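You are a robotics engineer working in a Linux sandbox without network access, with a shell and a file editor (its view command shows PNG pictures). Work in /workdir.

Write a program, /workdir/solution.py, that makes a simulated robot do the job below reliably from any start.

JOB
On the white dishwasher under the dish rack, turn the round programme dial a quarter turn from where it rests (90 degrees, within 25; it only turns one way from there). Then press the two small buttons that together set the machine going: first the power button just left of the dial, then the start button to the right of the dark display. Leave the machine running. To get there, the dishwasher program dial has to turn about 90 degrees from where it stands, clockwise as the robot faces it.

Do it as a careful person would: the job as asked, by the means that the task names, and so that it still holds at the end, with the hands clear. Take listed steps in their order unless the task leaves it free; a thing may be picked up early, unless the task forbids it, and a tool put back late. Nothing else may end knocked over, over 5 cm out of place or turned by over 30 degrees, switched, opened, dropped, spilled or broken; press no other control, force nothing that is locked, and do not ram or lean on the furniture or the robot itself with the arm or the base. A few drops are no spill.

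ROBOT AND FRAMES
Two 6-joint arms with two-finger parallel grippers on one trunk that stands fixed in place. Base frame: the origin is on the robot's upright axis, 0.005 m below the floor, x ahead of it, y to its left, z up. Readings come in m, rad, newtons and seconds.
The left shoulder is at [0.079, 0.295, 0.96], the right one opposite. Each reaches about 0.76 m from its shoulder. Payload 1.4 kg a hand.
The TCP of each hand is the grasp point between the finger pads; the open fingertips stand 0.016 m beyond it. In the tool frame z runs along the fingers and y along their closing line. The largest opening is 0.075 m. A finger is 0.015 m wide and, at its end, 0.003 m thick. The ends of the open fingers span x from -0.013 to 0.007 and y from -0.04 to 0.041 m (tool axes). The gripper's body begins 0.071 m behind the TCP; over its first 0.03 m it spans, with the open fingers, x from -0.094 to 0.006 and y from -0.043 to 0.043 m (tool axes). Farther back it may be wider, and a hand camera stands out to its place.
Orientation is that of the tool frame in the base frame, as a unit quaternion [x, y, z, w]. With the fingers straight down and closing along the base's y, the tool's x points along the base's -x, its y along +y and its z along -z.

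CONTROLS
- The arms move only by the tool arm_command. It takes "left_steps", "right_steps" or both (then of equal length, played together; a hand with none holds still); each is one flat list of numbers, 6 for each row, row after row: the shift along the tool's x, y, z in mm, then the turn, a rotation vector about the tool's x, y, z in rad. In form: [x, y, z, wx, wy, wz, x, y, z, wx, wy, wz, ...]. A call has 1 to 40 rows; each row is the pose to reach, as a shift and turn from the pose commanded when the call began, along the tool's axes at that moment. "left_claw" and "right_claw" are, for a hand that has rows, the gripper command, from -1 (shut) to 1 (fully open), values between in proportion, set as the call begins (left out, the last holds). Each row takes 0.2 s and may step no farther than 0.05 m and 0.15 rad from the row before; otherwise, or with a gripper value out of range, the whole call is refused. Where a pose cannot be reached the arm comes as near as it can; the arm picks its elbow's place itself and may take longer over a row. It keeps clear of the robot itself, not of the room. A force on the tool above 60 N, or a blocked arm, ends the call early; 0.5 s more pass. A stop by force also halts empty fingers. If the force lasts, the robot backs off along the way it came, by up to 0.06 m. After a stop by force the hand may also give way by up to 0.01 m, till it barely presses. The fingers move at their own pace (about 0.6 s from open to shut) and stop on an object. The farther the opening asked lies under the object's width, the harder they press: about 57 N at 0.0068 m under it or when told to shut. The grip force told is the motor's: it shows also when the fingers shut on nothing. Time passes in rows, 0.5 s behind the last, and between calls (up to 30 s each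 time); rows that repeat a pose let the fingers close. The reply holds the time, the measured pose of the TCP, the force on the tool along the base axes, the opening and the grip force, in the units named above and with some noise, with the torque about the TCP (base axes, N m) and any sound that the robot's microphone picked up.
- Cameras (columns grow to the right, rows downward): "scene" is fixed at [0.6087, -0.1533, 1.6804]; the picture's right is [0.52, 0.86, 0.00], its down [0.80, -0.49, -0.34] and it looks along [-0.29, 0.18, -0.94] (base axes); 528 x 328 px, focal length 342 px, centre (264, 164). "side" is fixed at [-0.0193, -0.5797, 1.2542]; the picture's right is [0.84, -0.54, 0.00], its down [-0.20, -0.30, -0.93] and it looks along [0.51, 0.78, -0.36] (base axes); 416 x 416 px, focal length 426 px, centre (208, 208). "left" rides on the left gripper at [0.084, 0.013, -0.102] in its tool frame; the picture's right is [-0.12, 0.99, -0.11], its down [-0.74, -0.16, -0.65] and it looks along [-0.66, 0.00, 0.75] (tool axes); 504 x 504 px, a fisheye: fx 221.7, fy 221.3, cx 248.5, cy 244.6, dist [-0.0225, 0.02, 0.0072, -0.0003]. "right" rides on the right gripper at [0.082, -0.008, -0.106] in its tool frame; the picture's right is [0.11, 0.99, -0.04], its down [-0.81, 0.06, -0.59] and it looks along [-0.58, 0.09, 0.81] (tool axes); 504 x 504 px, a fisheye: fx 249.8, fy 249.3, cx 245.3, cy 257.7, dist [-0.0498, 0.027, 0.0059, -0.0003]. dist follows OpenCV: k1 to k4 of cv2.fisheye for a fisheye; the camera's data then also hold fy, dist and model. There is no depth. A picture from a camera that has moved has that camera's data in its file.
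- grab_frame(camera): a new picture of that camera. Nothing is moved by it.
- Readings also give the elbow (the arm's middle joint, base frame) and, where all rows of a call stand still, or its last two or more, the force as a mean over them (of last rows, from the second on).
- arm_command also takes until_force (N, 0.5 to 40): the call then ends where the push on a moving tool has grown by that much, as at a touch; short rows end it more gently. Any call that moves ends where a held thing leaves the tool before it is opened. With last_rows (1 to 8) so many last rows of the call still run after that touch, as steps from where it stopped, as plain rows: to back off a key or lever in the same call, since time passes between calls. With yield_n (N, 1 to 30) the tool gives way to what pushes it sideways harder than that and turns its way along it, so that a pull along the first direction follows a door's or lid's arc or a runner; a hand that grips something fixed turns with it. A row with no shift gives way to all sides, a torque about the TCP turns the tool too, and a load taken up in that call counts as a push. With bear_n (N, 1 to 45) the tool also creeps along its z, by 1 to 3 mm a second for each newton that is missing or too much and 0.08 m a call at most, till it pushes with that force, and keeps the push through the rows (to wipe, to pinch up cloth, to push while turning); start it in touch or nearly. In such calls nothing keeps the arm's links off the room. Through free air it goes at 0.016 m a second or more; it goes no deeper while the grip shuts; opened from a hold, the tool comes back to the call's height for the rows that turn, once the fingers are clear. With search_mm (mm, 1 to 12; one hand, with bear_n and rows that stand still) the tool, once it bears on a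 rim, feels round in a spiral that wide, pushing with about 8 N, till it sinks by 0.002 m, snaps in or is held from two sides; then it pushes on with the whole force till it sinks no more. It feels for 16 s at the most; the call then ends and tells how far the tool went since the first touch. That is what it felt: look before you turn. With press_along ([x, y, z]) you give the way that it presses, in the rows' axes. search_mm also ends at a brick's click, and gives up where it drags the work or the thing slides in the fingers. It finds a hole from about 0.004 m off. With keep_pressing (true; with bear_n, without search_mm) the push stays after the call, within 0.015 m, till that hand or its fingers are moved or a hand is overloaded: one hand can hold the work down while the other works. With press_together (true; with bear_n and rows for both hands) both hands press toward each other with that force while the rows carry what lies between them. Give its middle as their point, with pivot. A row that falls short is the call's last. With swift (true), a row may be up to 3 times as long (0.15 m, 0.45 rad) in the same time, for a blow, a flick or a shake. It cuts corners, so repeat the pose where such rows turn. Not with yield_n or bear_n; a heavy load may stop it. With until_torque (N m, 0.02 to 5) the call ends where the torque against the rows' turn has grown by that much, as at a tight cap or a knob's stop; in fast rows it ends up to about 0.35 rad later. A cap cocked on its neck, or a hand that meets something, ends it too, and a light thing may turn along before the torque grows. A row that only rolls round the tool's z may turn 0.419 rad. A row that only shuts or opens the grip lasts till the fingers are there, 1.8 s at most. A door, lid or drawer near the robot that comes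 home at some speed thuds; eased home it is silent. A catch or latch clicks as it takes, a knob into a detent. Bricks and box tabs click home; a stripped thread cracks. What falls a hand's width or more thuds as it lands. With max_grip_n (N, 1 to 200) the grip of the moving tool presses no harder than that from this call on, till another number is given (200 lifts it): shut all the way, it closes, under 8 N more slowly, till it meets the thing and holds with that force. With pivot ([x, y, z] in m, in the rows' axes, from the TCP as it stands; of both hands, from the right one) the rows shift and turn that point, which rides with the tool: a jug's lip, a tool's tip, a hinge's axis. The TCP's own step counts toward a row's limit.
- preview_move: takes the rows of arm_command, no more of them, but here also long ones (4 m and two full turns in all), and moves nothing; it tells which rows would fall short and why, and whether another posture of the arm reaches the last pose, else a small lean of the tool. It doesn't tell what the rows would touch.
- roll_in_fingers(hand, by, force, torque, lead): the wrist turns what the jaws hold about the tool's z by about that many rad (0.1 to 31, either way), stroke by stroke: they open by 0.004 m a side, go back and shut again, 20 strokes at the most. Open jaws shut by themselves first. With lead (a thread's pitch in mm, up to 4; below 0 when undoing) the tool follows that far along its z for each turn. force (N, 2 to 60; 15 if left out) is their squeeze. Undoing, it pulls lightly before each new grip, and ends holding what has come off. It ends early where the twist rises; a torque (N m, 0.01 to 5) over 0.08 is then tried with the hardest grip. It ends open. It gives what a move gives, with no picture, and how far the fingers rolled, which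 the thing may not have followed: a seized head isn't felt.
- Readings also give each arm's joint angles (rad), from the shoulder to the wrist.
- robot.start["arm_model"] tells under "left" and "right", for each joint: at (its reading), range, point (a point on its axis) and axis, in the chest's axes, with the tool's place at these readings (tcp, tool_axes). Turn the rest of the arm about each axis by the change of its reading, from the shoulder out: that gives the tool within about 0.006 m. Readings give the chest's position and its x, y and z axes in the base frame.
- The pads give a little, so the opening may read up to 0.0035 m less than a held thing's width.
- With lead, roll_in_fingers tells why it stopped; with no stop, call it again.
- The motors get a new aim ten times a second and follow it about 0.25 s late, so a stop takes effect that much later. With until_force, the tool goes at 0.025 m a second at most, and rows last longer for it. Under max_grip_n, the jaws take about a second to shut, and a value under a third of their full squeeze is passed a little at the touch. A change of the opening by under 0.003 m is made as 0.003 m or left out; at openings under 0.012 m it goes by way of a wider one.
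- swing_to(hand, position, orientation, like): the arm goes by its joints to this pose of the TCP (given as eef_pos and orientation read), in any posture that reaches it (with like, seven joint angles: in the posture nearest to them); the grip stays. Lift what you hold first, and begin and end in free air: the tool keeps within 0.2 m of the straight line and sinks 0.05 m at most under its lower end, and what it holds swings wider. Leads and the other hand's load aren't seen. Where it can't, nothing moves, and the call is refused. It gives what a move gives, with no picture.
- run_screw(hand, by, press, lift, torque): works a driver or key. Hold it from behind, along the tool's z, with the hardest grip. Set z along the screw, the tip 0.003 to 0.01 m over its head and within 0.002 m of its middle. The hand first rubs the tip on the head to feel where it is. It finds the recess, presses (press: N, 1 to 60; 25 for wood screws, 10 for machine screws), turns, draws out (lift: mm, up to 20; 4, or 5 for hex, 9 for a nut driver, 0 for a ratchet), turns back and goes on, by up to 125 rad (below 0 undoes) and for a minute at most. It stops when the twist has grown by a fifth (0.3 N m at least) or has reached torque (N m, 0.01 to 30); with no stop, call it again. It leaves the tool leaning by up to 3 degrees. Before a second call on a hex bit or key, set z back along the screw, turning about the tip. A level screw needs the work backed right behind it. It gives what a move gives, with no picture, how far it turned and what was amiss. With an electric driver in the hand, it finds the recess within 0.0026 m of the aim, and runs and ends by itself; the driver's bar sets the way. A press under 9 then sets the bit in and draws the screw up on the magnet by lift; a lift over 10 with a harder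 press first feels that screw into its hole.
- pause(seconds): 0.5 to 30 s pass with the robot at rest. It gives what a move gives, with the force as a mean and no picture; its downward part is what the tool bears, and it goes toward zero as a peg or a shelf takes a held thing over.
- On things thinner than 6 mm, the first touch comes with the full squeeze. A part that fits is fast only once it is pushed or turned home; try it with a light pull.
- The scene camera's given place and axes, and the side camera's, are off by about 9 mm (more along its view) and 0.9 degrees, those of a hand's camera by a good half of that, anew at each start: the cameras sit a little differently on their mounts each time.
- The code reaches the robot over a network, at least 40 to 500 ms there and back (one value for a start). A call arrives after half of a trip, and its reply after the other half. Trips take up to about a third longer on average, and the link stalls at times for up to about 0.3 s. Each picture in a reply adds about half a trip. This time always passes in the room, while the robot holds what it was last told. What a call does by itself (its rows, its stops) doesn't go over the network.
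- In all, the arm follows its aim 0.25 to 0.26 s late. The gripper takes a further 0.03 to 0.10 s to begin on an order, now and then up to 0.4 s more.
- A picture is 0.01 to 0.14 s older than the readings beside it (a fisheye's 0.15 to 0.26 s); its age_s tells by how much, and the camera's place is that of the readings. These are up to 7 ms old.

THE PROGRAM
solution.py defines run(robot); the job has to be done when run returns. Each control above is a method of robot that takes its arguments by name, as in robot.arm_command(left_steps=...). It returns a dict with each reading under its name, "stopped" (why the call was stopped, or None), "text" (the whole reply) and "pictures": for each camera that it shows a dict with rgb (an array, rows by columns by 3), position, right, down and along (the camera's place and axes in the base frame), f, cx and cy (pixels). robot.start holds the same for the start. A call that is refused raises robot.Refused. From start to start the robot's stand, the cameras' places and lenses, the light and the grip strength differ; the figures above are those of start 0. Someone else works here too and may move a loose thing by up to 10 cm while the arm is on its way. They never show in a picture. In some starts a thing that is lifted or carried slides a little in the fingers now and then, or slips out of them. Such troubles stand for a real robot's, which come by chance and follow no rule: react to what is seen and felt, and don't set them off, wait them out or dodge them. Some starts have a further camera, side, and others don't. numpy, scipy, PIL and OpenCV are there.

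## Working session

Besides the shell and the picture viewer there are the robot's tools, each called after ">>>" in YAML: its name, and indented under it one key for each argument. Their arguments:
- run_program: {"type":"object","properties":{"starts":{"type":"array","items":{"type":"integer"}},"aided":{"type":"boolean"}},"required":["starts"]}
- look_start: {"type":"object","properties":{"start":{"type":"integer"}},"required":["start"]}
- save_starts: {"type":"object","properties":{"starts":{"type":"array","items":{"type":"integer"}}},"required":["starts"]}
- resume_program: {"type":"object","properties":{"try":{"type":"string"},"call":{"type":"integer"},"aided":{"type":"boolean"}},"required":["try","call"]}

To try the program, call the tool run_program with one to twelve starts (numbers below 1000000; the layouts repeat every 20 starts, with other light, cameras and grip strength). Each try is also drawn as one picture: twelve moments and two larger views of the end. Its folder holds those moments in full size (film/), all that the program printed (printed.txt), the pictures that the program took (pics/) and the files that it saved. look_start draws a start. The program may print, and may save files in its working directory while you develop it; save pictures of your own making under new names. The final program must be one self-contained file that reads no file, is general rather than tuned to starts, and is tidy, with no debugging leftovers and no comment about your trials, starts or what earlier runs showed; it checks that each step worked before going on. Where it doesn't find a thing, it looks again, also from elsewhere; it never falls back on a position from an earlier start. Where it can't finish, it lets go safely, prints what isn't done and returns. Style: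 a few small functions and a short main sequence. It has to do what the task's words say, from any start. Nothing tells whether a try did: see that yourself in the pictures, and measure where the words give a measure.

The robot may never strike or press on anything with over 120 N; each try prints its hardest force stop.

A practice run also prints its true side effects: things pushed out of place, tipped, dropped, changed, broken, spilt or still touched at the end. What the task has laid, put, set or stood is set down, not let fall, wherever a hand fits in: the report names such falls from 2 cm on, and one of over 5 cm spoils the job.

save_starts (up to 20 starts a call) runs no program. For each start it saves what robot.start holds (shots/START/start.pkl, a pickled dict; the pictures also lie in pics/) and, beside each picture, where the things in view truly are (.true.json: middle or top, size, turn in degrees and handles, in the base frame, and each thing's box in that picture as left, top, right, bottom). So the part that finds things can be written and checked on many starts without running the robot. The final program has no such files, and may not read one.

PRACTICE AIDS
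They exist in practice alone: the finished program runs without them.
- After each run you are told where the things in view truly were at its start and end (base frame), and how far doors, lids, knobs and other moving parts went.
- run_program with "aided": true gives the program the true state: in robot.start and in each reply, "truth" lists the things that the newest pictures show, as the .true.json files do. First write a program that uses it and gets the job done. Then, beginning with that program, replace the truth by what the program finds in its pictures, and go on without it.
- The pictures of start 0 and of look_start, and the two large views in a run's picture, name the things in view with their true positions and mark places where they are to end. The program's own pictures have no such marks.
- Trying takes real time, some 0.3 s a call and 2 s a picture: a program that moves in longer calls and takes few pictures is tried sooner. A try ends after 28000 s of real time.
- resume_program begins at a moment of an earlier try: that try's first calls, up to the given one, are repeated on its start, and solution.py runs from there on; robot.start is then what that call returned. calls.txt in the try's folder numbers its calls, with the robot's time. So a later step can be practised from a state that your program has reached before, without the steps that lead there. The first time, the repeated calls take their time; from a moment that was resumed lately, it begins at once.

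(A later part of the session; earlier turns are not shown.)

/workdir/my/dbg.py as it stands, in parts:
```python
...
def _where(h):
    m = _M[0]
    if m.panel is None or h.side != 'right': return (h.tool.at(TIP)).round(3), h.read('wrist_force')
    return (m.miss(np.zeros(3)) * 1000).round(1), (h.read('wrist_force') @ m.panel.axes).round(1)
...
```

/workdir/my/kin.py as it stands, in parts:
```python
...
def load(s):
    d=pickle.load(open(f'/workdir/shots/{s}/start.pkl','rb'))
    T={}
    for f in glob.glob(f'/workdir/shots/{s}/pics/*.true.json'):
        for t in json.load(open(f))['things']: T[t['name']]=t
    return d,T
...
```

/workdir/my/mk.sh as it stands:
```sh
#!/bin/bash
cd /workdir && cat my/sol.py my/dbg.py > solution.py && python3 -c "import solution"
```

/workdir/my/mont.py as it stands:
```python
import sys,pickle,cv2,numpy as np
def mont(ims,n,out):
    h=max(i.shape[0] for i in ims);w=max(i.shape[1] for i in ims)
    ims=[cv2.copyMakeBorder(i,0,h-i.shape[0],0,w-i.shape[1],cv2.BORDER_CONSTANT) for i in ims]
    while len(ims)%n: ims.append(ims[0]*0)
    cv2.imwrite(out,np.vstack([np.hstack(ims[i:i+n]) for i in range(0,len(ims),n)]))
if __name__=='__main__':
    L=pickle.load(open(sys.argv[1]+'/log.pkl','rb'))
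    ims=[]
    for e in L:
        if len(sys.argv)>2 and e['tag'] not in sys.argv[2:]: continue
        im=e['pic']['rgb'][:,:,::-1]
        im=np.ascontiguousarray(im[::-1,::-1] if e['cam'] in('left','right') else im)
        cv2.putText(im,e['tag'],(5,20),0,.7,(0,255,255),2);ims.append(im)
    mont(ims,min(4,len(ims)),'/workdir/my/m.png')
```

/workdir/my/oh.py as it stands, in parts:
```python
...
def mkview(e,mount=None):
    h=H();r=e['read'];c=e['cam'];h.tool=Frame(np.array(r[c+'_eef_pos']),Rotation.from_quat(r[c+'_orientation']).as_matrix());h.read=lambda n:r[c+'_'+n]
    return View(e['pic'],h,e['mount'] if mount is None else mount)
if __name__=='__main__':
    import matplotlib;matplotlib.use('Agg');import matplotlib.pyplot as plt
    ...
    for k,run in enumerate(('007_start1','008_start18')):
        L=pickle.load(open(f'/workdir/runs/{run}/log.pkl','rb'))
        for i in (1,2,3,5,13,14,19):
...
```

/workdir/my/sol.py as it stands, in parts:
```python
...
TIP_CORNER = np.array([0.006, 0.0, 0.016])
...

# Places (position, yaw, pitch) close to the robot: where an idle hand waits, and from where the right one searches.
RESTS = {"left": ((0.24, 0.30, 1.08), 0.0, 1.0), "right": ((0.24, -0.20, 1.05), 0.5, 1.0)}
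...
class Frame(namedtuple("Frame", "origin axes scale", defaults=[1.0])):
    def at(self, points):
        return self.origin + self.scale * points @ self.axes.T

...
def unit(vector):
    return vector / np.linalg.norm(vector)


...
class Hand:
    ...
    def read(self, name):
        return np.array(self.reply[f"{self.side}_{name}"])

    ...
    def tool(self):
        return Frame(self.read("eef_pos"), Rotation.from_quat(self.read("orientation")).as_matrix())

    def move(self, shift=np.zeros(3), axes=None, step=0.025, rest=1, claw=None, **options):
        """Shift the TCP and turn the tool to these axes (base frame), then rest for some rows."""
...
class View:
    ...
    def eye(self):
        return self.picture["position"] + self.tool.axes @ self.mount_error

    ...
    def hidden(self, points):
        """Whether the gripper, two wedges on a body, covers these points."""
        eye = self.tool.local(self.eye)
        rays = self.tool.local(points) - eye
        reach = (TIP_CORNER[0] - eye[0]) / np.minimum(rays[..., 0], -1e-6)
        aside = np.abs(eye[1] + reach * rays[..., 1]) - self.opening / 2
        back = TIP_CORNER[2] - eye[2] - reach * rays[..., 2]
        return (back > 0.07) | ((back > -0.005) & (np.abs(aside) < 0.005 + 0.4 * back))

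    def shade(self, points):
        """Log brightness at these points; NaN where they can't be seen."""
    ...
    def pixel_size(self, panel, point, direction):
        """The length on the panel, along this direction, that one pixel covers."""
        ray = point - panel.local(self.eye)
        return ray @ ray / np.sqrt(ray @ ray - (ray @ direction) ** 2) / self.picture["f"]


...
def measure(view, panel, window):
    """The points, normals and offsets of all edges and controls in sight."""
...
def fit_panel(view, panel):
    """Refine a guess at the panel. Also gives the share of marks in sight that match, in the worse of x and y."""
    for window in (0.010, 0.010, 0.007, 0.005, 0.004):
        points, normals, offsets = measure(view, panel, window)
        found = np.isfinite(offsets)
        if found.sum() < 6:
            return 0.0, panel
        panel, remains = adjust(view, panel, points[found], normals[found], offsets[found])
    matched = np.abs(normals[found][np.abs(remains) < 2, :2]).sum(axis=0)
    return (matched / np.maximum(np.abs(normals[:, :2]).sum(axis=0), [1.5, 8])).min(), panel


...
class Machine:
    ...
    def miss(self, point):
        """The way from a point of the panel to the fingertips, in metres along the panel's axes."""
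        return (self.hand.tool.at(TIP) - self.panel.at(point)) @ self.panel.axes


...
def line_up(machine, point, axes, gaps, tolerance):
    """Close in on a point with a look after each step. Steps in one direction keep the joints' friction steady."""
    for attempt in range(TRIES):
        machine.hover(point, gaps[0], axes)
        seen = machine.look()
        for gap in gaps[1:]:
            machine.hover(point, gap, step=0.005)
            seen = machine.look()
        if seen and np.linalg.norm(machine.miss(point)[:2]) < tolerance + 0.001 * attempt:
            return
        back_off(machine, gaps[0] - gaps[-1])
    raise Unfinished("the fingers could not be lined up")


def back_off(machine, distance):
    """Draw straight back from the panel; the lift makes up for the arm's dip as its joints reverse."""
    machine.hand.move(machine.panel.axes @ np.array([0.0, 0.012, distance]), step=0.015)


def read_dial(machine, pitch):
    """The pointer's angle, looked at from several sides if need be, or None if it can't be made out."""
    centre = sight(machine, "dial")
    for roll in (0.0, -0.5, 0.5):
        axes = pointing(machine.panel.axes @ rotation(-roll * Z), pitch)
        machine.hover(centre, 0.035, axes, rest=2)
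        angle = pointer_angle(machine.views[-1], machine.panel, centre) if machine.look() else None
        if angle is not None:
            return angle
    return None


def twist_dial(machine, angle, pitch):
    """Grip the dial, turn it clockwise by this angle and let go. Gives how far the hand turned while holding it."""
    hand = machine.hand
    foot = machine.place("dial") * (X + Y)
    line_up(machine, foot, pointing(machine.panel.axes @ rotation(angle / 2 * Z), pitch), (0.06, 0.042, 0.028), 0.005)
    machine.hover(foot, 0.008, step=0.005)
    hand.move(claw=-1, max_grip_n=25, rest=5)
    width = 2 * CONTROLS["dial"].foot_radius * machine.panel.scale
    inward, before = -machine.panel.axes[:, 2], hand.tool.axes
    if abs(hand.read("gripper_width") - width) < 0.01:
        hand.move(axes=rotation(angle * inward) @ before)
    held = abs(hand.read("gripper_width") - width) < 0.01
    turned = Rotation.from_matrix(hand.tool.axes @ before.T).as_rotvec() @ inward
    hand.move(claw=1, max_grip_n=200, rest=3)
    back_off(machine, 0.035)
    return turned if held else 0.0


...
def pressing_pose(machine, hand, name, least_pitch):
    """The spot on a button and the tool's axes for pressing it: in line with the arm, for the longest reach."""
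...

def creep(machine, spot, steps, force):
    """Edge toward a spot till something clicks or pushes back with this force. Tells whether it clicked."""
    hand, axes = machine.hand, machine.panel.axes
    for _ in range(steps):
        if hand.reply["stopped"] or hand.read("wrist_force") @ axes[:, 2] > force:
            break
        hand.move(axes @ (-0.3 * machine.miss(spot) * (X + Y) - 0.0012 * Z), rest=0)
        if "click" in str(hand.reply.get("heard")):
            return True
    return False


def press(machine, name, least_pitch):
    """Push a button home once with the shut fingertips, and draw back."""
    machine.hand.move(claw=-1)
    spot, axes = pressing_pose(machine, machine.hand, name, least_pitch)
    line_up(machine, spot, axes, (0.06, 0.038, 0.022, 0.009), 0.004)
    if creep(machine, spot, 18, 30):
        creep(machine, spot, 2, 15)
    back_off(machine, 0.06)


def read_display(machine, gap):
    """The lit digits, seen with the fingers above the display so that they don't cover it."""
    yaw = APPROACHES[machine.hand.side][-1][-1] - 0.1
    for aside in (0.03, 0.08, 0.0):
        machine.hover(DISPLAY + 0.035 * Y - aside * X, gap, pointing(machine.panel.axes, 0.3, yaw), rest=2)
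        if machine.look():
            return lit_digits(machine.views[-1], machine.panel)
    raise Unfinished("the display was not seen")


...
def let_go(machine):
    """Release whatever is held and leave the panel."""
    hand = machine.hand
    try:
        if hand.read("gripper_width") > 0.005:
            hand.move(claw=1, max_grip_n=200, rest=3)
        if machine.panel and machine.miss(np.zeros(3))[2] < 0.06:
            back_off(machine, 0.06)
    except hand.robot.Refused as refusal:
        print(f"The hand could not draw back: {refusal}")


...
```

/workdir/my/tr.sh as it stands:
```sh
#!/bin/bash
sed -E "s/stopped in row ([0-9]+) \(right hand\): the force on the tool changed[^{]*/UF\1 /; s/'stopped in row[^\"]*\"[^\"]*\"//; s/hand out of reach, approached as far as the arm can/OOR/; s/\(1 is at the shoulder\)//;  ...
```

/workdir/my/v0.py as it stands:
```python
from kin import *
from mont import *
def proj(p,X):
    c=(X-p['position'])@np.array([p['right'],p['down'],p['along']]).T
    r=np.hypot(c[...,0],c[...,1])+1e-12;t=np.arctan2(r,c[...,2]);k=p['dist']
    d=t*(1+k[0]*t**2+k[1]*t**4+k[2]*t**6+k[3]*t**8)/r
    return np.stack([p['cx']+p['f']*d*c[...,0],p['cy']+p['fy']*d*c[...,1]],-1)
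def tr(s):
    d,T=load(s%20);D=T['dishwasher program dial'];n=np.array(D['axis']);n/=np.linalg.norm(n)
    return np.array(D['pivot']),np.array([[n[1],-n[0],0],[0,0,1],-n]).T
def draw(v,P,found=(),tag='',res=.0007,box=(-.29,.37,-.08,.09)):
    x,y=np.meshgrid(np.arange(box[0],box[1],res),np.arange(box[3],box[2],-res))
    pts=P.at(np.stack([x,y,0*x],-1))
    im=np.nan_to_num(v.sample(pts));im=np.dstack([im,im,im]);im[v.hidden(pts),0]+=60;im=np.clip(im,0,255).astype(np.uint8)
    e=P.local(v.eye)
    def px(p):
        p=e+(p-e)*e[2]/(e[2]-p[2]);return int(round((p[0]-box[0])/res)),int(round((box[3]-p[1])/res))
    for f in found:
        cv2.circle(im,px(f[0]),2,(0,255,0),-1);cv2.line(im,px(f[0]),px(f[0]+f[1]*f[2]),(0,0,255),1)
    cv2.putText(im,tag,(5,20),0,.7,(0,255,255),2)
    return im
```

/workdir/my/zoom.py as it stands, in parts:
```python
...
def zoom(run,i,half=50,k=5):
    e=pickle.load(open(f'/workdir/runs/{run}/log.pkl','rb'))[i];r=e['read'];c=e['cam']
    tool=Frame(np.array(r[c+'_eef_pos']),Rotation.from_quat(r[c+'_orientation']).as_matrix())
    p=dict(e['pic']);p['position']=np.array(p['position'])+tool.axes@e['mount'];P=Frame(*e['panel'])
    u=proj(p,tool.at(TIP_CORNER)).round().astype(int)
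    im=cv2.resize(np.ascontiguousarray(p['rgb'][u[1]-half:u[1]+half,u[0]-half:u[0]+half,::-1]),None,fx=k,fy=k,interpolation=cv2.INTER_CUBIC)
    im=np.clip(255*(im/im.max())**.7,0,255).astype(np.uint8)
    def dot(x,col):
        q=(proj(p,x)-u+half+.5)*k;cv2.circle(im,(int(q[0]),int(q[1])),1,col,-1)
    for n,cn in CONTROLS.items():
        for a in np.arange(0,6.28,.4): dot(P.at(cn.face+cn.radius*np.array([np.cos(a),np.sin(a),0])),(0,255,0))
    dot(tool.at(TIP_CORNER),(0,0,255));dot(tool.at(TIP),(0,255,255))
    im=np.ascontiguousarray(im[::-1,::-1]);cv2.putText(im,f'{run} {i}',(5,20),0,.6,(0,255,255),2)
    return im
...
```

```bash
cd /workdir && my/tr.sh runs/010_start18 | sed -n '/stretch/,$p' | head -48 | cut -c1-170; echo; my/tr.sh runs/010_start12 | tail -27 | cut -c1-170; echo;  my/tr.sh runs/010_start4 | grep -B1 creep | cut -c1-150
```

```text
 == stretch 0.5770372829557167
 == stretch 0.5310624613129323
 66.7 choose_hand/visit cmd [-50. 278.7 422.5] err [-1.7 0.4 1.6] at [ 95.7 314.3 517.5] F [-0.6 -2.8 -0. ] w 0.075 j [1.96 1.2 ] 
 70.9 choose_hand/take_measure cmd [ 208.7 -320.6 42.9] err [-2.1 3.4 2.3] at [0.398 0.139 0.778] F [-1.1 1.1 2. ] w 0.075 j [ 2.58 -0.95] 
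 look 15 True sh 1.00/2 0.4s at [0.398 0.139 0.778] s 0.969 [15, 7, 1]
 == find_mount_error [-0.001 -0.0038 -0.003 ]
 73.6 choose_hand/take_measure cmd [ 98.4 -40.9 -61.9] err [1. 3.5 1.6] at [0.513 0.128 0.737] F [-3.3 0.7 2.8] w 0.075 j [ 2.09 -0.81] 
 look 16 True sh 1.00/1 0.2s at [0.513 0.128 0.737] s 0.969 [16, 8, 1]
 == find_mount_error [-0.0011 -0.004 -0.0026]
 75.4 choose_hand/take_measure cmd [ 28.2 -5. -26.7] err [ 0.7 1.2 -1.8] at [0.553 0.133 0.732] F [-3.1 0.9 2.6] w 0.075 j [ 1.93 -0.73] 
 look 17 True sh 1.00/1 0.1s at [0.553 0.133 0.732] s 0.957 [17, 8, 1]
 == find_mount_error [-0.001 -0.0034 -0.0031]
 77.2 press cmd [0. 0. 0.] err [-0.1 -1.2 0.4] at [0.553 0.133 0.731] F [-1.8 0.6 2.8] w 0.0 j [ 1.93 -0.72] 
 79.4 press/line_up cmd [150.7 -1.1 -4.4] err [-2.4 -2.6 -3.2] at [0.676 0.048 0.722] F [-7.1 4.1 6.6] w 0.0 j [ 1.1 -0.82] 
 look 18 True sh 1.00/1 0.2s at [0.676 0.048 0.722] s 0.959 [17, 8, 2]
 81.5 press/line_up cmd [ 6.3 9.7 -11.3] err [ 0.5 -0.9 2.4] at [0.687 0.05 0.731] F [-3.1 1.9 2.1] w 0.0 j [ 1.06 -0.79] 
 look 19 True sh 1.00/1 0.2s at [0.687 0.05 0.731] s 0.959 [17, 8, 3]
 83.7 press/line_up cmd [ -1.1 2.4 -22.2] err [-0.7 -3. -0.1] at [0.698 0.069 0.73 ] F [-3.6 0.5 0.2] w 0.0 j [ 1.06 -0.78] 
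 look 20 True sh 1.00/1 0.2s at [0.698 0.069 0.73 ] s 0.959 [17, 8, 4]
 85.5 press/line_up cmd [ 1.6 2.7 -13. ] err [ 2.1 3.5 -0.2] at [0.71 0.077 0.737] F [-2.9 1.5 1.5] w 0.0 j [ 1.03 -0.77] 
 look 21 True sh 0.75/25 2.1s at [0.71 0.077 0.737] s 0.959 [17, 8, 4]
 88.7 press/creep cmd [-0.5 -0.9 -1.2] err [0.4 1. 0.8] at [0.71 0.078 0.737] F [-0.1 0.3 1.5] w 0.0 j [ 1.03 -0.77] 
 89.5 press/creep cmd [-0.5 -1. -1.2] err [ 0.2 0.4 -0.5] at [0.71 0.079 0.736] F [-3. 0.8 1.6] w 0.0 j [ 1.03 -0.77] 
 90.3 press/creep cmd [-0.4 -0.8 -1.2] err [0.1 1. 0.5] at [0.711 0.08 0.737] F [-5.6 2.7 3.9] w 0.0 j [ 1.03 -0.77] 
 91.2 press/creep cmd [-0.3 -0.8 -1.2] err [0.2 0.4 1. ] at [0.711 0.08 0.736] F [ 0. -1.5 0.4] w 0.0 j [ 1.03 -0.77] 
 92.0 press/creep cmd [-0.3 -0.7 -1.2] err [-0. -0.2 -0.4] at [0.711 0.082 0.735] F [-5.6 3. 4.3] w 0.0 j [ 1.03 -0.77] 
 92.9 press/creep cmd [-0.2 -0.4 -1.2] err [-0.3 0.7 -0.6] at [0.712 0.084 0.736] F [-1.5 -0.3 0.8] w 0.0 j [ 1.03 -0.77] 
 93.7 press/creep cmd [-0.1 -0.5 -1.2] err [ 0.2 -1.5 0.1] at [0.713 0.084 0.734] F [-10.8 5. 6.3] w 0.0 j [ 1.02 -0.77] 
 94.7 press/creep cmd [-0.1 0.1 -1.2] err [0.3 0.3 1. ] at [0.713 0.084 0.734] F [-2.9 0.7 1.3] w 0.0 j [ 1.02 -0.77] 
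 95.5 press/creep cmd [-0.2 -0. -1.2] err [0.3 0.1 1.1] at [0.713 0.084 0.734] F [-0.5 -0.2 1.7] w 0.0 j [ 1.02 -0.77] 
 96.3 press/creep cmd [-0.2 -0.1 -1.2] err [ 0.2 -0.4 1.2] at [0.713 0.084 0.734] F [-3.6 1. 2.6] w 0.0 j [ 1.02 -0.77] 
 97.2 press/creep cmd [-0.2 0.1 -1.2] err [0.5 0. 1. ] at [0.714 0.084 0.734] F [-2.6 -0.6 2.5] w 0.0 j [ 1.02 -0.77] 
 98.0 press/creep cmd [-0.3 0.1 -1.2] err [ 0.5 -0.1 1.1] at [0.714 0.084 0.734] F [-2.6 1.3 2.8] w 0.0 j [ 1.02 -0.77] 
 98.9 press/creep cmd [-0.4 0.1 -1.2] err [0.5 0. 1. ] at [0.714 0.084 0.734] F [-1.7 -1.1 2. ] w 0.0 j [ 1.02 -0.77] 
 99.7 press/creep cmd [-0.4 0. -1.2] err [ 0.4 -0. 1.2] at [0.714 0.084 0.734] F [-1.7 -1. 2. ] w 0.0 j [ 1.02 -0.77] 
100.5 press/creep cmd [-0.4 0. -1.2] err [0.7 0.1 0.9] at [0.714 0.084 0.734] F [ 2.1 -2.9 -2. ] w 0.0 j [ 1.03 -0.78] 
101.4 press/creep cmd [-0.5 -0. -1.2] err [ 0.5 -0.3 1. ] at [0.714 0.084 0.734] F [ 0.7 -2.9 0.5] w 0.0 j [ 1.03 -0.78] 
102.2 press/creep cmd [-0.5 0.1 -1.2] err [ 0.8 -0.4 1. ] at [0.715 0.084 0.733] F [-0.8 -1.4 0.2] w 0.0 j [ 1.03 -0.78] 
103.2 press/creep cmd [-0.6 0.2 -1.2] err [ 0.5 -0.1 1.3] at [0.715 0.084 0.733] F [ 1. -2.9 -1. ] w 0.0 j [ 1.03 -0.79] 
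105.0 press/back_off cmd [-0. 12. 60.] err [ -7.1 -13.2 -13.5] at [0.681 0.052 0.732] F [ 3.6 -1.7 -4.5] w 0.0 j [ 1.12 -0.8 ] 
107.3 display_counts_down/read_display cmd [-112.7 45.4 59.1] err [2.8 3.6 0.3] at [0.559 0.069 0.783] F [ 3.8 -1.7 -2.8] w 0.0 j [ 1.87 -0.72] 
 look 22 True sh 1.00/1 0.2s at [0.559 0.069 0.783] s 0.959 [17, 8, 4]
 == lit_digits 0.2796
 == lit_digits 0.2675
 == lit_digits 0.295
 == lit_digits 0.28
 == lit_digits 0.2554
 == lit_digits 0.3018

 look 22 True sh 0.82/1 0.2s at [0.677 0.04 0.746] s 0.953 [17, 7, 4]
 93.7 press/line_up cmd [ -0.6 -15.9 -16.2] err [2.7 4.2 3. ] at [0.687 0.048 0.734] F [-5. 3.5 4. ] w 0.0 j [ 1.13 -0.77] 
 look 23 True sh 0.70/31 4.1s at [0.687 0.048 0.734] s 0.953 [17, 7, 5]
 99.9 press/line_up cmd [ -4.8 -3.1 -23.1] err [0.4 0.2 0.3] at [0.698 0.068 0.73 ] F [-4.9 1.9 4.3] w 0.0 j [ 1.13 -0.78] 
 look 24 True sh 1.00/1 0.2s at [0.698 0.068 0.73 ] s 0.953 [17, 7, 6]
101.7 press/line_up cmd [ -0.1 2.4 -14.1] err [ 0.3 0.6 -0.4] at [0.708 0.08 0.732] F [-5.5 1.9 3.6] w 0.0 j [ 1.11 -0.78] 
 look 25 True sh 0.75/33 3.6s at [0.708 0.08 0.732] s 0.953 [17, 7, 6]
106.4 press/creep cmd [-0.1 0.1 -1.2] err [ 0.5 0.3 -0. ] at [0.709 0.081 0.733] F [-5.2 2.4 3.2] w 0.0 j [ 1.11 -0.78] 
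107.2 press/creep cmd [-0.2 -0. -1.2] err [0.1 0.2 0.6] at [0.709 0.081 0.733] F [-4.3 1.5 2. ] w 0.0 j [ 1.11 -0.78] 
108.1 press/creep cmd [-0.2 -0.1 -1.2] err [-0.2 -0. -0.2] at [0.71 0.082 0.733] F [-4.8 1. 3.2] w 0.0 j [ 1.11 -0.78] 
109.0 press/creep cmd [-0. -0. -1.2] err [0.1 0. 0.9] at [0.71 0.082 0.733] F [-4.1 1.3 2. ] w 0.0 j [ 1.11 -0.79] 
109.8 press/creep cmd [-0.1 -0. -1.2] err [ 0.2 -0.5 0.9] at [0.71 0.083 0.732] F [-11.3 4.6 6.9] w 0.0 j [ 1.11 -0.78] 
110.7 press/creep cmd [-0.1 0.1 -1.2] err [0.1 0.2 1.2] at [0.71 0.083 0.733] F [-8. 1.4 4.9] w 0.0 j [ 1.11 -0.78] 
111.6 press/creep cmd [-0.1 0. -1.2] err [ 0. -0. 1.1] at [0.71 0.083 0.733] F [-7.9 2.2 4.3] w 0.0 j [ 1.1 -0.78] 
112.5 press/creep cmd [-0.1 0. -1.2] err [ 0.2 -0.2 0.8] at [0.71 0.083 0.733] F [-9.1 2.3 5.7] w 0.0 j [ 1.1 -0.78] 
113.3 press/creep cmd [-0.1 0.1 -1.2] err [0.2 0. 0.9] at [0.711 0.083 0.733] F [-8.8 2.5 5.8] w 0.0 j [ 1.1 -0.78] 
114.2 press/creep cmd [-0.1 0.1 -1.2] err [ 0.1 -0.3 1.1] at [0.711 0.083 0.732] F [-9.6 1.5 4.5] w 0.0 j [ 1.1 -0.78] 
115.1 press/creep cmd [-0.1 0.1 -1.2] err [ 0.2 -0.1 0.9] at [0.711 0.083 0.732] F [-10.3 0.9 5.2] w 0.0 j [ 1.1 -0.78] 
115.9 press/creep cmd [-0.1 0.1 -1.2] err [ 0.1 -0.1 1. ] at [0.711 0.083 0.732] F [-9.1 1.4 6.2] w 0.0 j [ 1.1 -0.78] 
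116.8 press/creep cmd [-0.1 0.1 -1.2] err [ 0.3 -0.3 0.8] at [0.711 0.084 0.732] F [-11.7 1.6 5.1] w 0.0 j [ 1.1 -0.78] {'heard': 'click'}
117.7 press/creep cmd [-0.2 0.2 -1.2] err [ 0.2 -0.3 0.9] at [0.712 0.084 0.732] F [-11. 1.3 6.4] w 0.0 j [ 1.1 -0.78] 
118.5 press/creep cmd [-0.2 0.2 -1.2] err [ 0.1 -0.3 0.9] at [0.712 0.084 0.732] F [-16.2 3.1 8.6] w 0.0 j [ 1.1 -0.78] 
120.4 press/back_off cmd [ 0. 12. 60.] err [ -6.8 -14.1 -14.6] at [0.678 0.053 0.73 ] F [ 4.2 -1.9 -3.5] w 0.0 j [ 1.21 -0.8 ] 
122.6 display_counts_down/read_display cmd [-111.1 44. 58.6] err [-0.1 0.5 -0.6] at [0.553 0.082 0.765] F [ 3.1 -0.8 -4. ] w 0.0 j [ 2. -1.03] 
 look 26 True sh 1.00/1 0.2s at [0.553 0.082 0.765] s 0.953 [17, 7, 6]
 == lit_digits 0.3122
 == lit_digits 0.3672

 look 13 True sh 0.94/1 0.3s at [-61.1 -3.2 13. ] s 0.965 [13, 5, 0]
 58.0 press/creep cmd [ 0.8 -0. -1.2] err [0.4 0.9 0.2] at [-59.9 -2.3 12. ] F [0.8 3.6 5.1] w 0.0 j [ 1.23 -0.85] 
 59.0 press/creep cmd [ 0.4 -0.3 -1.2] err [-0.6 0.1 0.4] at [-60.1 -2.4 11.2] F [-0.1 4.5 8.3] w 0.0 j [ 1.22 -0.84] 
 60.1 press/creep cmd [ 0.5 -0.2 -1.2] err [ 0.7 -0.6 -0.1] at [-58.9 -3.3 9.9] F [-0.1 4. 6.2] w 0.0 j [ 1.21 -0.84] 
 61.1 press/creep cmd [ 0.1 0. -1.2] err [-0. -0.5 0.7] at [-58.9 -3.8 9.5] F [0.2 4.1 6.4] w 0.0 j [ 1.21 -0.83] 
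 62.1 press/creep cmd [ 0.1 0.2 -1.2] err [-0.3 1. -0.7] at [-59. -2.6 7.5] F [-0. 1.1 0.4] w 0.0 j [ 1.2 -0.83] 
 63.2 press/creep cmd [ 0.1 -0.2 -1.2] err [-0. -0.6 1.1] at [-59. -3.4 7.4] F [0. 3. 5.6] w 0.0 j [ 1.19 -0.82] 
 64.3 press/creep cmd [ 0.1 0. -1.2] err [ 0.2 -0. 0.2] at [-58.7 -3.4 6.5] F [-0.6 4.4 8.4] w 0.0 j [ 1.18 -0.82] 
 65.3 press/creep cmd [ 0. 0. -1.2] err [ 0.1 -0.1 -0.4] at [-58.5 -3.5 4.9] F [0.3 4.3 9.9] w 0.0 j [ 1.17 -0.81] {'heard': 'click'}
 66.3 press/creep cmd [-0. 0.1 -1.2] err [ 0. -0.4 0.8] at [-58.5 -3.9 4.5] F [ 1. 9.9 19.2] w 0.0 j [ 1.16 -0.8 ] 
--
 look 18 True sh 1.00/1 0.2s at [268.2 -1.9 13.5] s 0.965 [14, 5, 4]
 92.1 press/creep cmd [ 0.5 0. -1.2] err [ 0.1 -0.3 -0.3] at [268.7 -2.2 11.9] F [-4.7 9.1 12.6] w 0.0 j [ 0.74 -0.75] 
 93.1 press/creep cmd [ 0.3 0.1 -1.2] err [0.3 0.9 0.3] at [269.3 -1.2 11.1] F [-2.1 4.5 7.7] w 0.0 j [ 0.74 -0.74] 
 94.2 press/creep cmd [ 0.1 -0.2 -1.2] err [0.2 0.2 0.3] at [269.6 -1.1 10.2] F [-3. 5.1 9. ] w 0.0 j [ 0.72 -0.74] 
 95.3 press/creep cmd [ 0. -0.2 -1.2] err [-0.4 -0.1 -0.3] at [269.3 -1.5 8.7] F [-3.1 7. 9.7] w 0.0 j [ 0.7 -0.72] 
 96.3 press/creep cmd [ 0.1 -0.1 -1.2] err [ 0.4 0.3 -0. ] at [269.8 -1.2 7.5] F [-3.8 4.6 7.2] w 0.0 j [ 0.69 -0.72] 
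 97.4 press/creep cmd [-0. -0.2 -1.2] err [0.6 0.1 0.6] at [270.3 -1.3 7. ] F [-1.9 4. 8.2] w 0.0 j [ 0.67 -0.71] 
 98.5 press/creep cmd [-0.2 -0.2 -1.2] err [-0.4 -0. -0.1] at [269.8 -1.5 5.7] F [-2.7 4.2 8. ] w 0.0 j [ 0.65 -0.7 ] 
 99.5 press/creep cmd [-0. -0.1 -1.2] err [-0.4 -0.9 -0.1] at [269.4 -2.5 4.4] F [-2.2 3.9 7.9] w 0.0 j [ 0.63 -0.69] 
100.5 press/creep cmd [ 0.1 0.2 -1.2] err [ 0.5 -0.1 0.3] at [269.9 -2.4 3.5] F [-2.2 4.7 7.7] w 0.0 j [ 0.61 -0.68] 
101.6 press/creep cmd [-0.1 0.2 -1.2] err [ 0.5 -0.1 0.2] at [270.4 -2.4 2.5] F [-2.3 5.5 9. ] w 0.0 j [ 0.58 -0.66] 
102.7 press/creep cmd [-0.2 0.2 -1.2] err [ 0.5 -0.3 -0.3] at [270.8 -2.5 1.1] F [-2.4 4.8 9.7] w 0.0 j [ 0.55 -0.65] {'heard': 'click'}
103.7 press/creep cmd [-0.3 0.2 -1.2] err [ 0.5 0.1 -0.2] at [271. -2.2 -0.3] F [-3. 5.3 9.9] w 0.0 j [ 0.52 -0.63] 
104.7 press/creep cmd [-0.4 0.1 -1.2] err [ 0.2 -0.1 0.9] at [270.9 -2.2 -0.6] F [-3.4 5.9 10. ] w 0.0 j [ 0.51 -0.62] 
```

```bash
cd /workdir/my && cat > show.py <<'EOF'
import sys,pickle,cv2,numpy as np
from sol import *
from v0 import proj
from mont import mont
from oh import mkview
def show(run,i):
    e=pickle.load(open(f'/workdir/runs/{run}/log.pkl','rb'))[i];v=mkview(e)
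    p=dict(e['pic']);p['position']=v.eye
    im=np.ascontiguousarray(p['rgb'][:,:,::-1])
    if e['panel']:
        P=Frame(*e['panel'])
        for pt,n,o in zip(*measure(v,P,.004)):
            q=proj(p,P.at(pt)).round().astype(int);bad=not abs(o)<2*v.pixel_size(P,pt,n)
            cv2.circle(im,tuple(map(int,q)),5 if bad else 2,((0,0,255) if np.isnan(o) else (255,0,255)) if bad else (0,255,0),1 if bad else -1)
    im=np.ascontiguousarray(im[::-1,::-1]);cv2.putText(im,f'{run} {i}',(5,20),0,.6,(0,255,255),2)
    return im
if __name__=='__main__':
    mont([show(a.split(':')[0],int(a.split(':')[1])) for a in sys.argv[1:]],min(4,len(sys.argv)-1),'/workdir/my/m.png')
EOF
grep -E "sh 0\.[0-7]" ../runs/010_*/trace.txt | cut -c1-80; python3 show.py 010_start12:15 010_start12:17 010_start12:23 010_start12:25 010_start18:20 010_start18:21 010_start18:31 010_start18:22
python3 - <<'EOF'
import pickle,numpy as np
M=pickle.load(open('/workdir/runs/010_start18/moves.pkl','rb'))
print(np.array([m['r']['left_joint angles'] for m in M if 'creep' in m['tag']][14:28:3]))
EOF
```

```text
../runs/010_start12/trace.txt:      look 23 True sh 0.70/31 4.1s at [0.687 0.048
../runs/010_start12/trace.txt:      look 25 True sh 0.75/33 3.6s at [0.708 0.08 
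../runs/010_start18/trace.txt:      look 21 True sh 0.75/25 2.1s at [0.71  0.077
../runs/010_start18/trace.txt:      look 31 True sh 0.75/25 1.7s at [0.708 0.078
../runs/010_start18/trace.txt:      look 41 True sh 0.62/25 2.3s at [0.707 0.079
../runs/010_start18/trace.txt:      look 51 True sh 0.75/25 2.5s at [0.707 0.079
[[ 0.492  1.492  0.     1.028 -0.77   2.279  0.056]
 [ 0.489  1.497  0.     1.025 -0.771  2.272  0.052]
 [ 0.487  1.497  0.     1.025 -0.77   2.264  0.052]
 [ 0.483  1.496  0.     1.028 -0.775  2.253  0.051]
 [ 0.482  1.496  0.     1.035 -0.789  2.244  0.051]]
```

View /workdir/my/m.png

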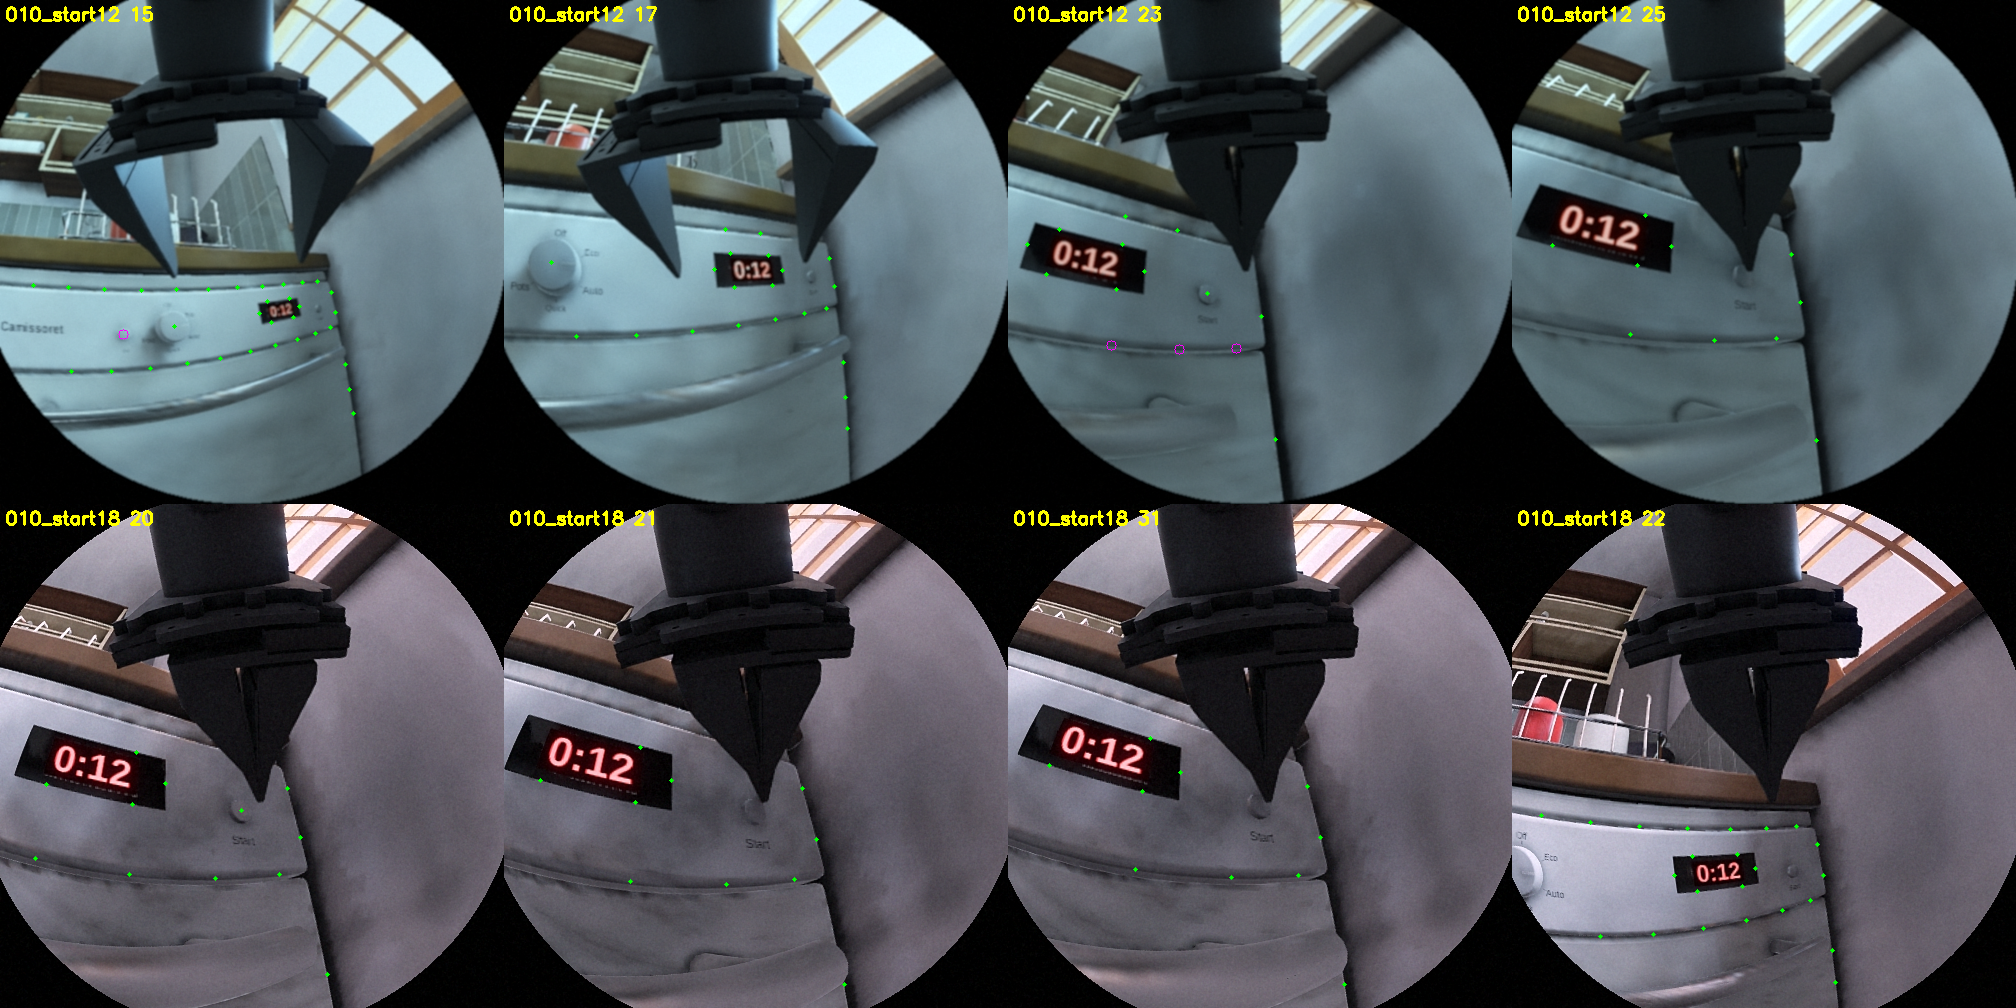

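```bash
cd /workdir && cat > my/ed.py <<'EOF'
s=open('/workdir/my/sol.py').read()
def rep(a,b):
    global s
    assert s.count(a)==1,(s.count(a),a)
    s=s.replace(a,b)
def between(a,b,new):
    global s
    i=s.index(a);j=s.index(b,i) if b else len(s)
    s=s[:i]+new+s[j:]
def save(): open('/workdir/my/sol.py','w').write(s)
EOF
cd my && python3 - <<'EOF'
from ed import *
rep('''        aside = np.abs(eye[1] + reach * rays[..., 1]) - self.opening / 2
        back = TIP_CORNER[2] - eye[2] - reach * rays[..., 2]
        return (back > 0.07) | ((back > -0.005) & (np.abs(aside) < 0.005 + 0.4 * back))
''','''        aside = np.abs(eye[1] + reach * rays[..., 1])
        back = TIP_CORNER[2] - eye[2] - reach * rays[..., 2]
        finger = (back > -0.005) & (np.abs(aside - self.opening / 2) < 0.005 + 0.4 * back)
        return finger | ((back > 0.07) & (aside < 0.07))
''')
rep("[1.5, 8]","[1.5, 6]")
between("def back_off","def read_dial",'''def back_off(machine, gap):
    """Draw straight back to this distance from the panel; the lift makes up for the dip as the joints reverse."""
    for lift in (0.012, 0.0):
        missing = gap - machine.miss(np.zeros(3))[2]
        if missing > 0.01:
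            machine.hand.move(machine.panel.axes @ np.array([0.0, lift, missing]), step=0.015)


''')
rep("back_off(machine, gaps[0] - gaps[-1])","back_off(machine, gaps[0] + 0.02)")
rep("back_off(machine, 0.035)","back_off(machine, 0.045)")
rep('''        if machine.panel and machine.miss(np.zeros(3))[2] < 0.06:
            back_off(machine, 0.06)''','''        if machine.panel:
            back_off(machine, 0.07)''')
between("def creep","def read_display",'''def creep(machine, spot, steps, force):
    """Edge toward a spot till something clicks or pushes back with this force. Tells whether it clicked."""
    hand, axes = machine.hand, machine.panel.axes
    squareness = unit(hand.shoulder - hand.tool.origin) @ axes[:, 2]
    step = min(0.001 / squareness ** 2, 0.003)  # the arm is stiff lengthwise and soft sideways
    for _ in range(steps):
        if hand.reply["stopped"] or hand.read("wrist_force") @ axes[:, 2] > force:
            break
        hand.move(axes @ (-0.6 * machine.miss(spot) * (X + Y) - step * Z), rest=0)
        if "click" in str(hand.reply.get("heard")):
            return True
    return False


def press(machine, name, least_pitch):
    """Push a button home once with the shut fingertips, and draw back."""
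    machine.hand.move(claw=-1)
    spot, axes = pressing_pose(machine, machine.hand, name, least_pitch)
    line_up(machine, spot, axes, (0.06, 0.038, 0.022, 0.009), 0.004)
    if creep(machine, spot, 20, 30):
        creep(machine, spot, 3, 14)
    back_off(machine, 0.07)


''')
save()
d=open('dbg.py').read().replace("h.side != 'right'","h is not m.hand");open('dbg.py','w').write(d)
EOF
./mk.sh
```

```text
(no output)
```

>>> run_program:
  starts: [18,32,38,24,44]

```text
start 18: the program ran to its end; ended at 115 s after 88 calls; force stops 0; side effects: none; picture: runs/011_start18/film.png
truly, at the start (base frame, m): dishwasher program dial middle [0.495, 0.247, 0.743], turned to 0.0 degrees (shut 0.0, open 240.0); dishwasher power button middle [0.455, 0.29, 0.737], slid to -0.0 (shut 0.0, open 0.002); dishwasher start button middle [0.712, 0.088, 0.737], slid to -0.0 (shut 0.0, open 0.002); red cup middle [0.538, 0.359, 0.921], turned -128.0 degrees; water glass middle [0.527, 0.462, 0.933], turned -128.0 degrees; dish rack middle [0.649, 0.447, 0.922], turned -128.0 degrees; water glass middle [0.583, 0.534, 0.933], turned -128.0 degrees
truly, at the end (base frame, m): dishwasher program dial middle [0.495, 0.247, 0.743], turned to 88.2 degrees (shut 0.0, open 240.0); dishwasher power button middle [0.455, 0.29, 0.737], slid to -0.0 (shut 0.0, open 0.002); dishwasher start button middle [0.712, 0.088, 0.737], slid to -0.0 (shut 0.0, open 0.002); red cup middle [0.538, 0.359, 0.921], turned -128.0 degrees; dishwasher door middle [0.553, 0.259, 0.445], turned to -0.0 degrees (shut 0.0, open 88.0); dish rack middle [0.649, 0.447, 0.922], turned -128.0 degrees; water glass middle [0.527, 0.462, 0.933], turned -128.0 degrees
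truly, parts that move: dishwasher program dial turns from 0 (shut) to 240 (open) degrees: 0 at the start, 0 to 88.2 on the way, 88.2 at the end; dishwasher power button slides from 0 (shut) to 2 (open) mm: -0 at the start, -0 to 1.9 on the way, -0 at the end; dishwasher start button slides from 0 (shut) to 2 (open) mm: -0 at the start, -0 to 1.7 on the way, -0 at the end; dishwasher door turns from 0 (shut) to 88 (open) degrees: -0 at the start, -0 to 0.1 on the way, -0 at the end
moves 64 pics 24 failed looks 0 clicks [('twist_dial', 34.6), ('creep', 56.7), ('creep', 103.6)] maxF 19 min share 0.92 left OOR 0

start 32: the program ran to its end; ended at 113 s after 75 calls; force stops 0; side effects: none; picture: runs/011_start32/film.png
truly, at the start (base frame, m): dishwasher program dial middle [0.507, 0.241, 0.718], turned to 0.0 degrees (shut 0.0, open 240.0); dishwasher power button middle [0.469, 0.282, 0.713], slid to -0.0 (shut 0.0, open 0.002); red cup middle [0.549, 0.348, 0.89], turned -129.0 degrees; water glass middle [0.539, 0.447, 0.901], turned -129.0 degrees; water glass middle [0.594, 0.516, 0.901], turned -129.0 degrees; dish rack middle [0.657, 0.431, 0.891], turned -129.0 degrees
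truly, at the end (base frame, m): dishwasher program dial middle [0.507, 0.241, 0.718], turned to 89.6 degrees (shut 0.0, open 240.0); dishwasher power button middle [0.469, 0.282, 0.713], slid to -0.0 (shut 0.0, open 0.002); dishwasher start button middle [0.714, 0.085, 0.713], slid to -0.0 (shut 0.0, open 0.002); red cup middle [0.549, 0.348, 0.89], turned -129.0 degrees; dishwasher door middle [0.563, 0.251, 0.432], turned to -0.0 degrees (shut 0.0, open 88.0); dish rack middle [0.657, 0.431, 0.891], turned -129.0 degrees; water glass middle [0.539, 0.447, 0.901], turned -129.0 degrees
truly, parts that move: dishwasher program dial turns from 0 (shut) to 240 (open) degrees: 0 at the start, 0 to 89.6 on the way, 89.6 at the end; dishwasher power button slides from 0 (shut) to 2 (open) mm: -0 at the start, -0 to 1.9 on the way, -0 at the end; dishwasher start button slides from 0 (shut) to 2 (open) mm: -0 at the start, -0 to 1.5 on the way, -0 at the end; dishwasher door turns from 0 (shut) to 88 (open) degrees: -0 at the start, -0 to -0 on the way, -0 at the end
moves 49 pics 25 failed looks 0 clicks [('twist_dial', 35.5), ('creep', 57.3), ('creep', 99.0)] maxF 28 min share 0.83 left OOR 0

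start 38: the program ran to its end; ended at 165 s after 97 calls; force stops 0; side effects: none; picture: runs/011_start38/film.png
truly, at the start (base frame, m): dishwasher program dial middle [0.495, 0.247, 0.743], turned to 0.0 degrees (shut 0.0, open 240.0); dishwasher power button middle [0.455, 0.29, 0.737], slid to -0.0 (shut 0.0, open 0.002); dishwasher start button middle [0.712, 0.088, 0.737], slid to -0.0 (shut 0.0, open 0.002); red cup middle [0.538, 0.359, 0.921], turned -128.0 degrees; water glass middle [0.527, 0.462, 0.933], turned -128.0 degrees; water glass middle [0.583, 0.534, 0.933], turned -128.0 degrees; dish rack middle [0.649, 0.447, 0.922], turned -128.0 degrees
truly, at the end (base frame, m): dishwasher program dial middle [0.495, 0.247, 0.743], turned to 87.8 degrees (shut 0.0, open 240.0); dishwasher power button middle [0.455, 0.29, 0.737], slid to -0.0 (shut 0.0, open 0.002); dishwasher start button middle [0.712, 0.088, 0.737], slid to -0.0 (shut 0.0, open 0.002); red cup middle [0.538, 0.359, 0.921], turned -128.0 degrees; dishwasher door middle [0.553, 0.259, 0.445], turned to -0.0 degrees (shut 0.0, open 88.0); dish rack middle [0.649, 0.447, 0.922], turned -128.0 degrees; water glass middle [0.527, 0.462, 0.933], turned -128.0 degrees
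truly, parts that move: dishwasher program dial turns from 0 (shut) to 240 (open) degrees: 0 at the start, 0 to 87.8 on the way, 87.8 at the end; dishwasher power button slides from 0 (shut) to 2 (open) mm: -0 at the start, -0 to 1.9 on the way, -0 at the end; dishwasher start button slides from 0 (shut) to 2 (open) mm: -0 at the start, -0 to 1.6 on the way, -0 at the end; dishwasher door turns from 0 (shut) to 88 (open) degrees: -0 at the start, -0 to 0.1 on the way, -0 at the end
moves 65 pics 32 failed looks 0 clicks [('twist_dial', 41.7), ('creep', 71.2), ('creep', 151.1)] maxF 20 min share 0.94 left OOR 0

start 24: the program ran to its end; ended at 96 s after 72 calls; force stops 0; side effects: none; picture: runs/011_start24/film.png
truly, at the start (base frame, m): dishwasher program dial middle [0.577, 0.177, 0.744], turned to 0.0 degrees (shut 0.0, open 240.0); dishwasher power button middle [0.544, 0.225, 0.738], slid to -0.0 (shut 0.0, open 0.002); red cup middle [0.635, 0.281, 0.921], turned -136.0 degrees; water glass middle [0.639, 0.384, 0.933], turned -136.0 degrees; water glass middle [0.705, 0.446, 0.933], turned -136.0 degrees; dish rack middle [0.757, 0.351, 0.922], turned -136.0 degrees
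truly, at the end (base frame, m): dishwasher program dial middle [0.577, 0.177, 0.744], turned to 88.4 degrees (shut 0.0, open 240.0); dishwasher power button middle [0.544, 0.225, 0.738], slid to -0.0 (shut 0.0, open 0.002); dishwasher start button middle [0.768, -0.01, 0.738], slid to -0.0 (shut 0.0, open 0.002); red cup middle [0.635, 0.281, 0.921], turned -136.0 degrees; dishwasher door middle [0.636, 0.18, 0.449], turned to -0.0 degrees (shut 0.0, open 88.0); dish rack middle [0.757, 0.351, 0.922], turned -136.0 degrees; water glass middle [0.639, 0.384, 0.933], turned -136.0 degrees
truly, parts that move: dishwasher program dial turns from 0 (shut) to 240 (open) degrees: 0 at the start, 0 to 88.4 on the way, 88.4 at the end; dishwasher power button slides from 0 (shut) to 2 (open) mm: -0 at the start, -0 to 1.9 on the way, -0 at the end; dishwasher start button slides from 0 (shut) to 2 (open) mm: -0 at the start, -0 to 1.9 on the way, -0 at the end; dishwasher door turns from 0 (shut) to 88 (open) degrees: -0 at the start, -0 to -0 on the way, -0 at the end
moves 51 pics 21 failed looks 0 clicks [('twist_dial', 34.9), ('creep', 58.5), ('creep', 85.8)] maxF 20 min share 0.93 right OOR 0

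start 44: the program ran to its end; ended at 96 s after 73 calls; force stops 0; side effects: none; picture: runs/011_start44/film.png
truly, at the start (base frame, m): dishwasher program dial middle [0.578, 0.177, 0.744], turned to 0.0 degrees (shut 0.0, open 240.0); dishwasher power button middle [0.544, 0.225, 0.738], slid to -0.0 (shut 0.0, open 0.002); water glass middle [0.639, 0.383, 0.933], turned -136.0 degrees; red cup middle [0.636, 0.281, 0.921], turned -136.0 degrees
truly, at the end (base frame, m): dishwasher program dial middle [0.578, 0.177, 0.744], turned to 88.7 degrees (shut 0.0, open 240.0); dishwasher power button middle [0.544, 0.225, 0.738], slid to -0.0 (shut 0.0, open 0.002); dishwasher start button middle [0.768, -0.01, 0.738], slid to -0.0 (shut 0.0, open 0.002); red cup middle [0.636, 0.281, 0.921], turned -136.0 degrees; dishwasher door middle [0.636, 0.18, 0.449], turned to -0.0 degrees (shut 0.0, open 88.0); dish rack middle [0.757, 0.351, 0.922], turned -136.0 degrees; water glass middle [0.639, 0.383, 0.933], turned -136.0 degrees
truly, parts that move: dishwasher program dial turns from 0 (shut) to 240 (open) degrees: 0 at the start, 0 to 88.7 on the way, 88.7 at the end; dishwasher power button slides from 0 (shut) to 2 (open) mm: -0 at the start, -0 to 1.9 on the way, -0 at the end; dishwasher start button slides from 0 (shut) to 2 (open) mm: -0 at the start, -0 to 1.9 on the way, -0 at the end; dishwasher door turns from 0 (shut) to 88 (open) degrees: -0 at the start, -0 to -0 on the way, -0 at the end
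moves 52 pics 21 failed looks 0 clicks [('twist_dial', 35.0), ('creep', 58.2), ('creep', 86.1)] maxF 22 min share 0.93 right OOR 0
```

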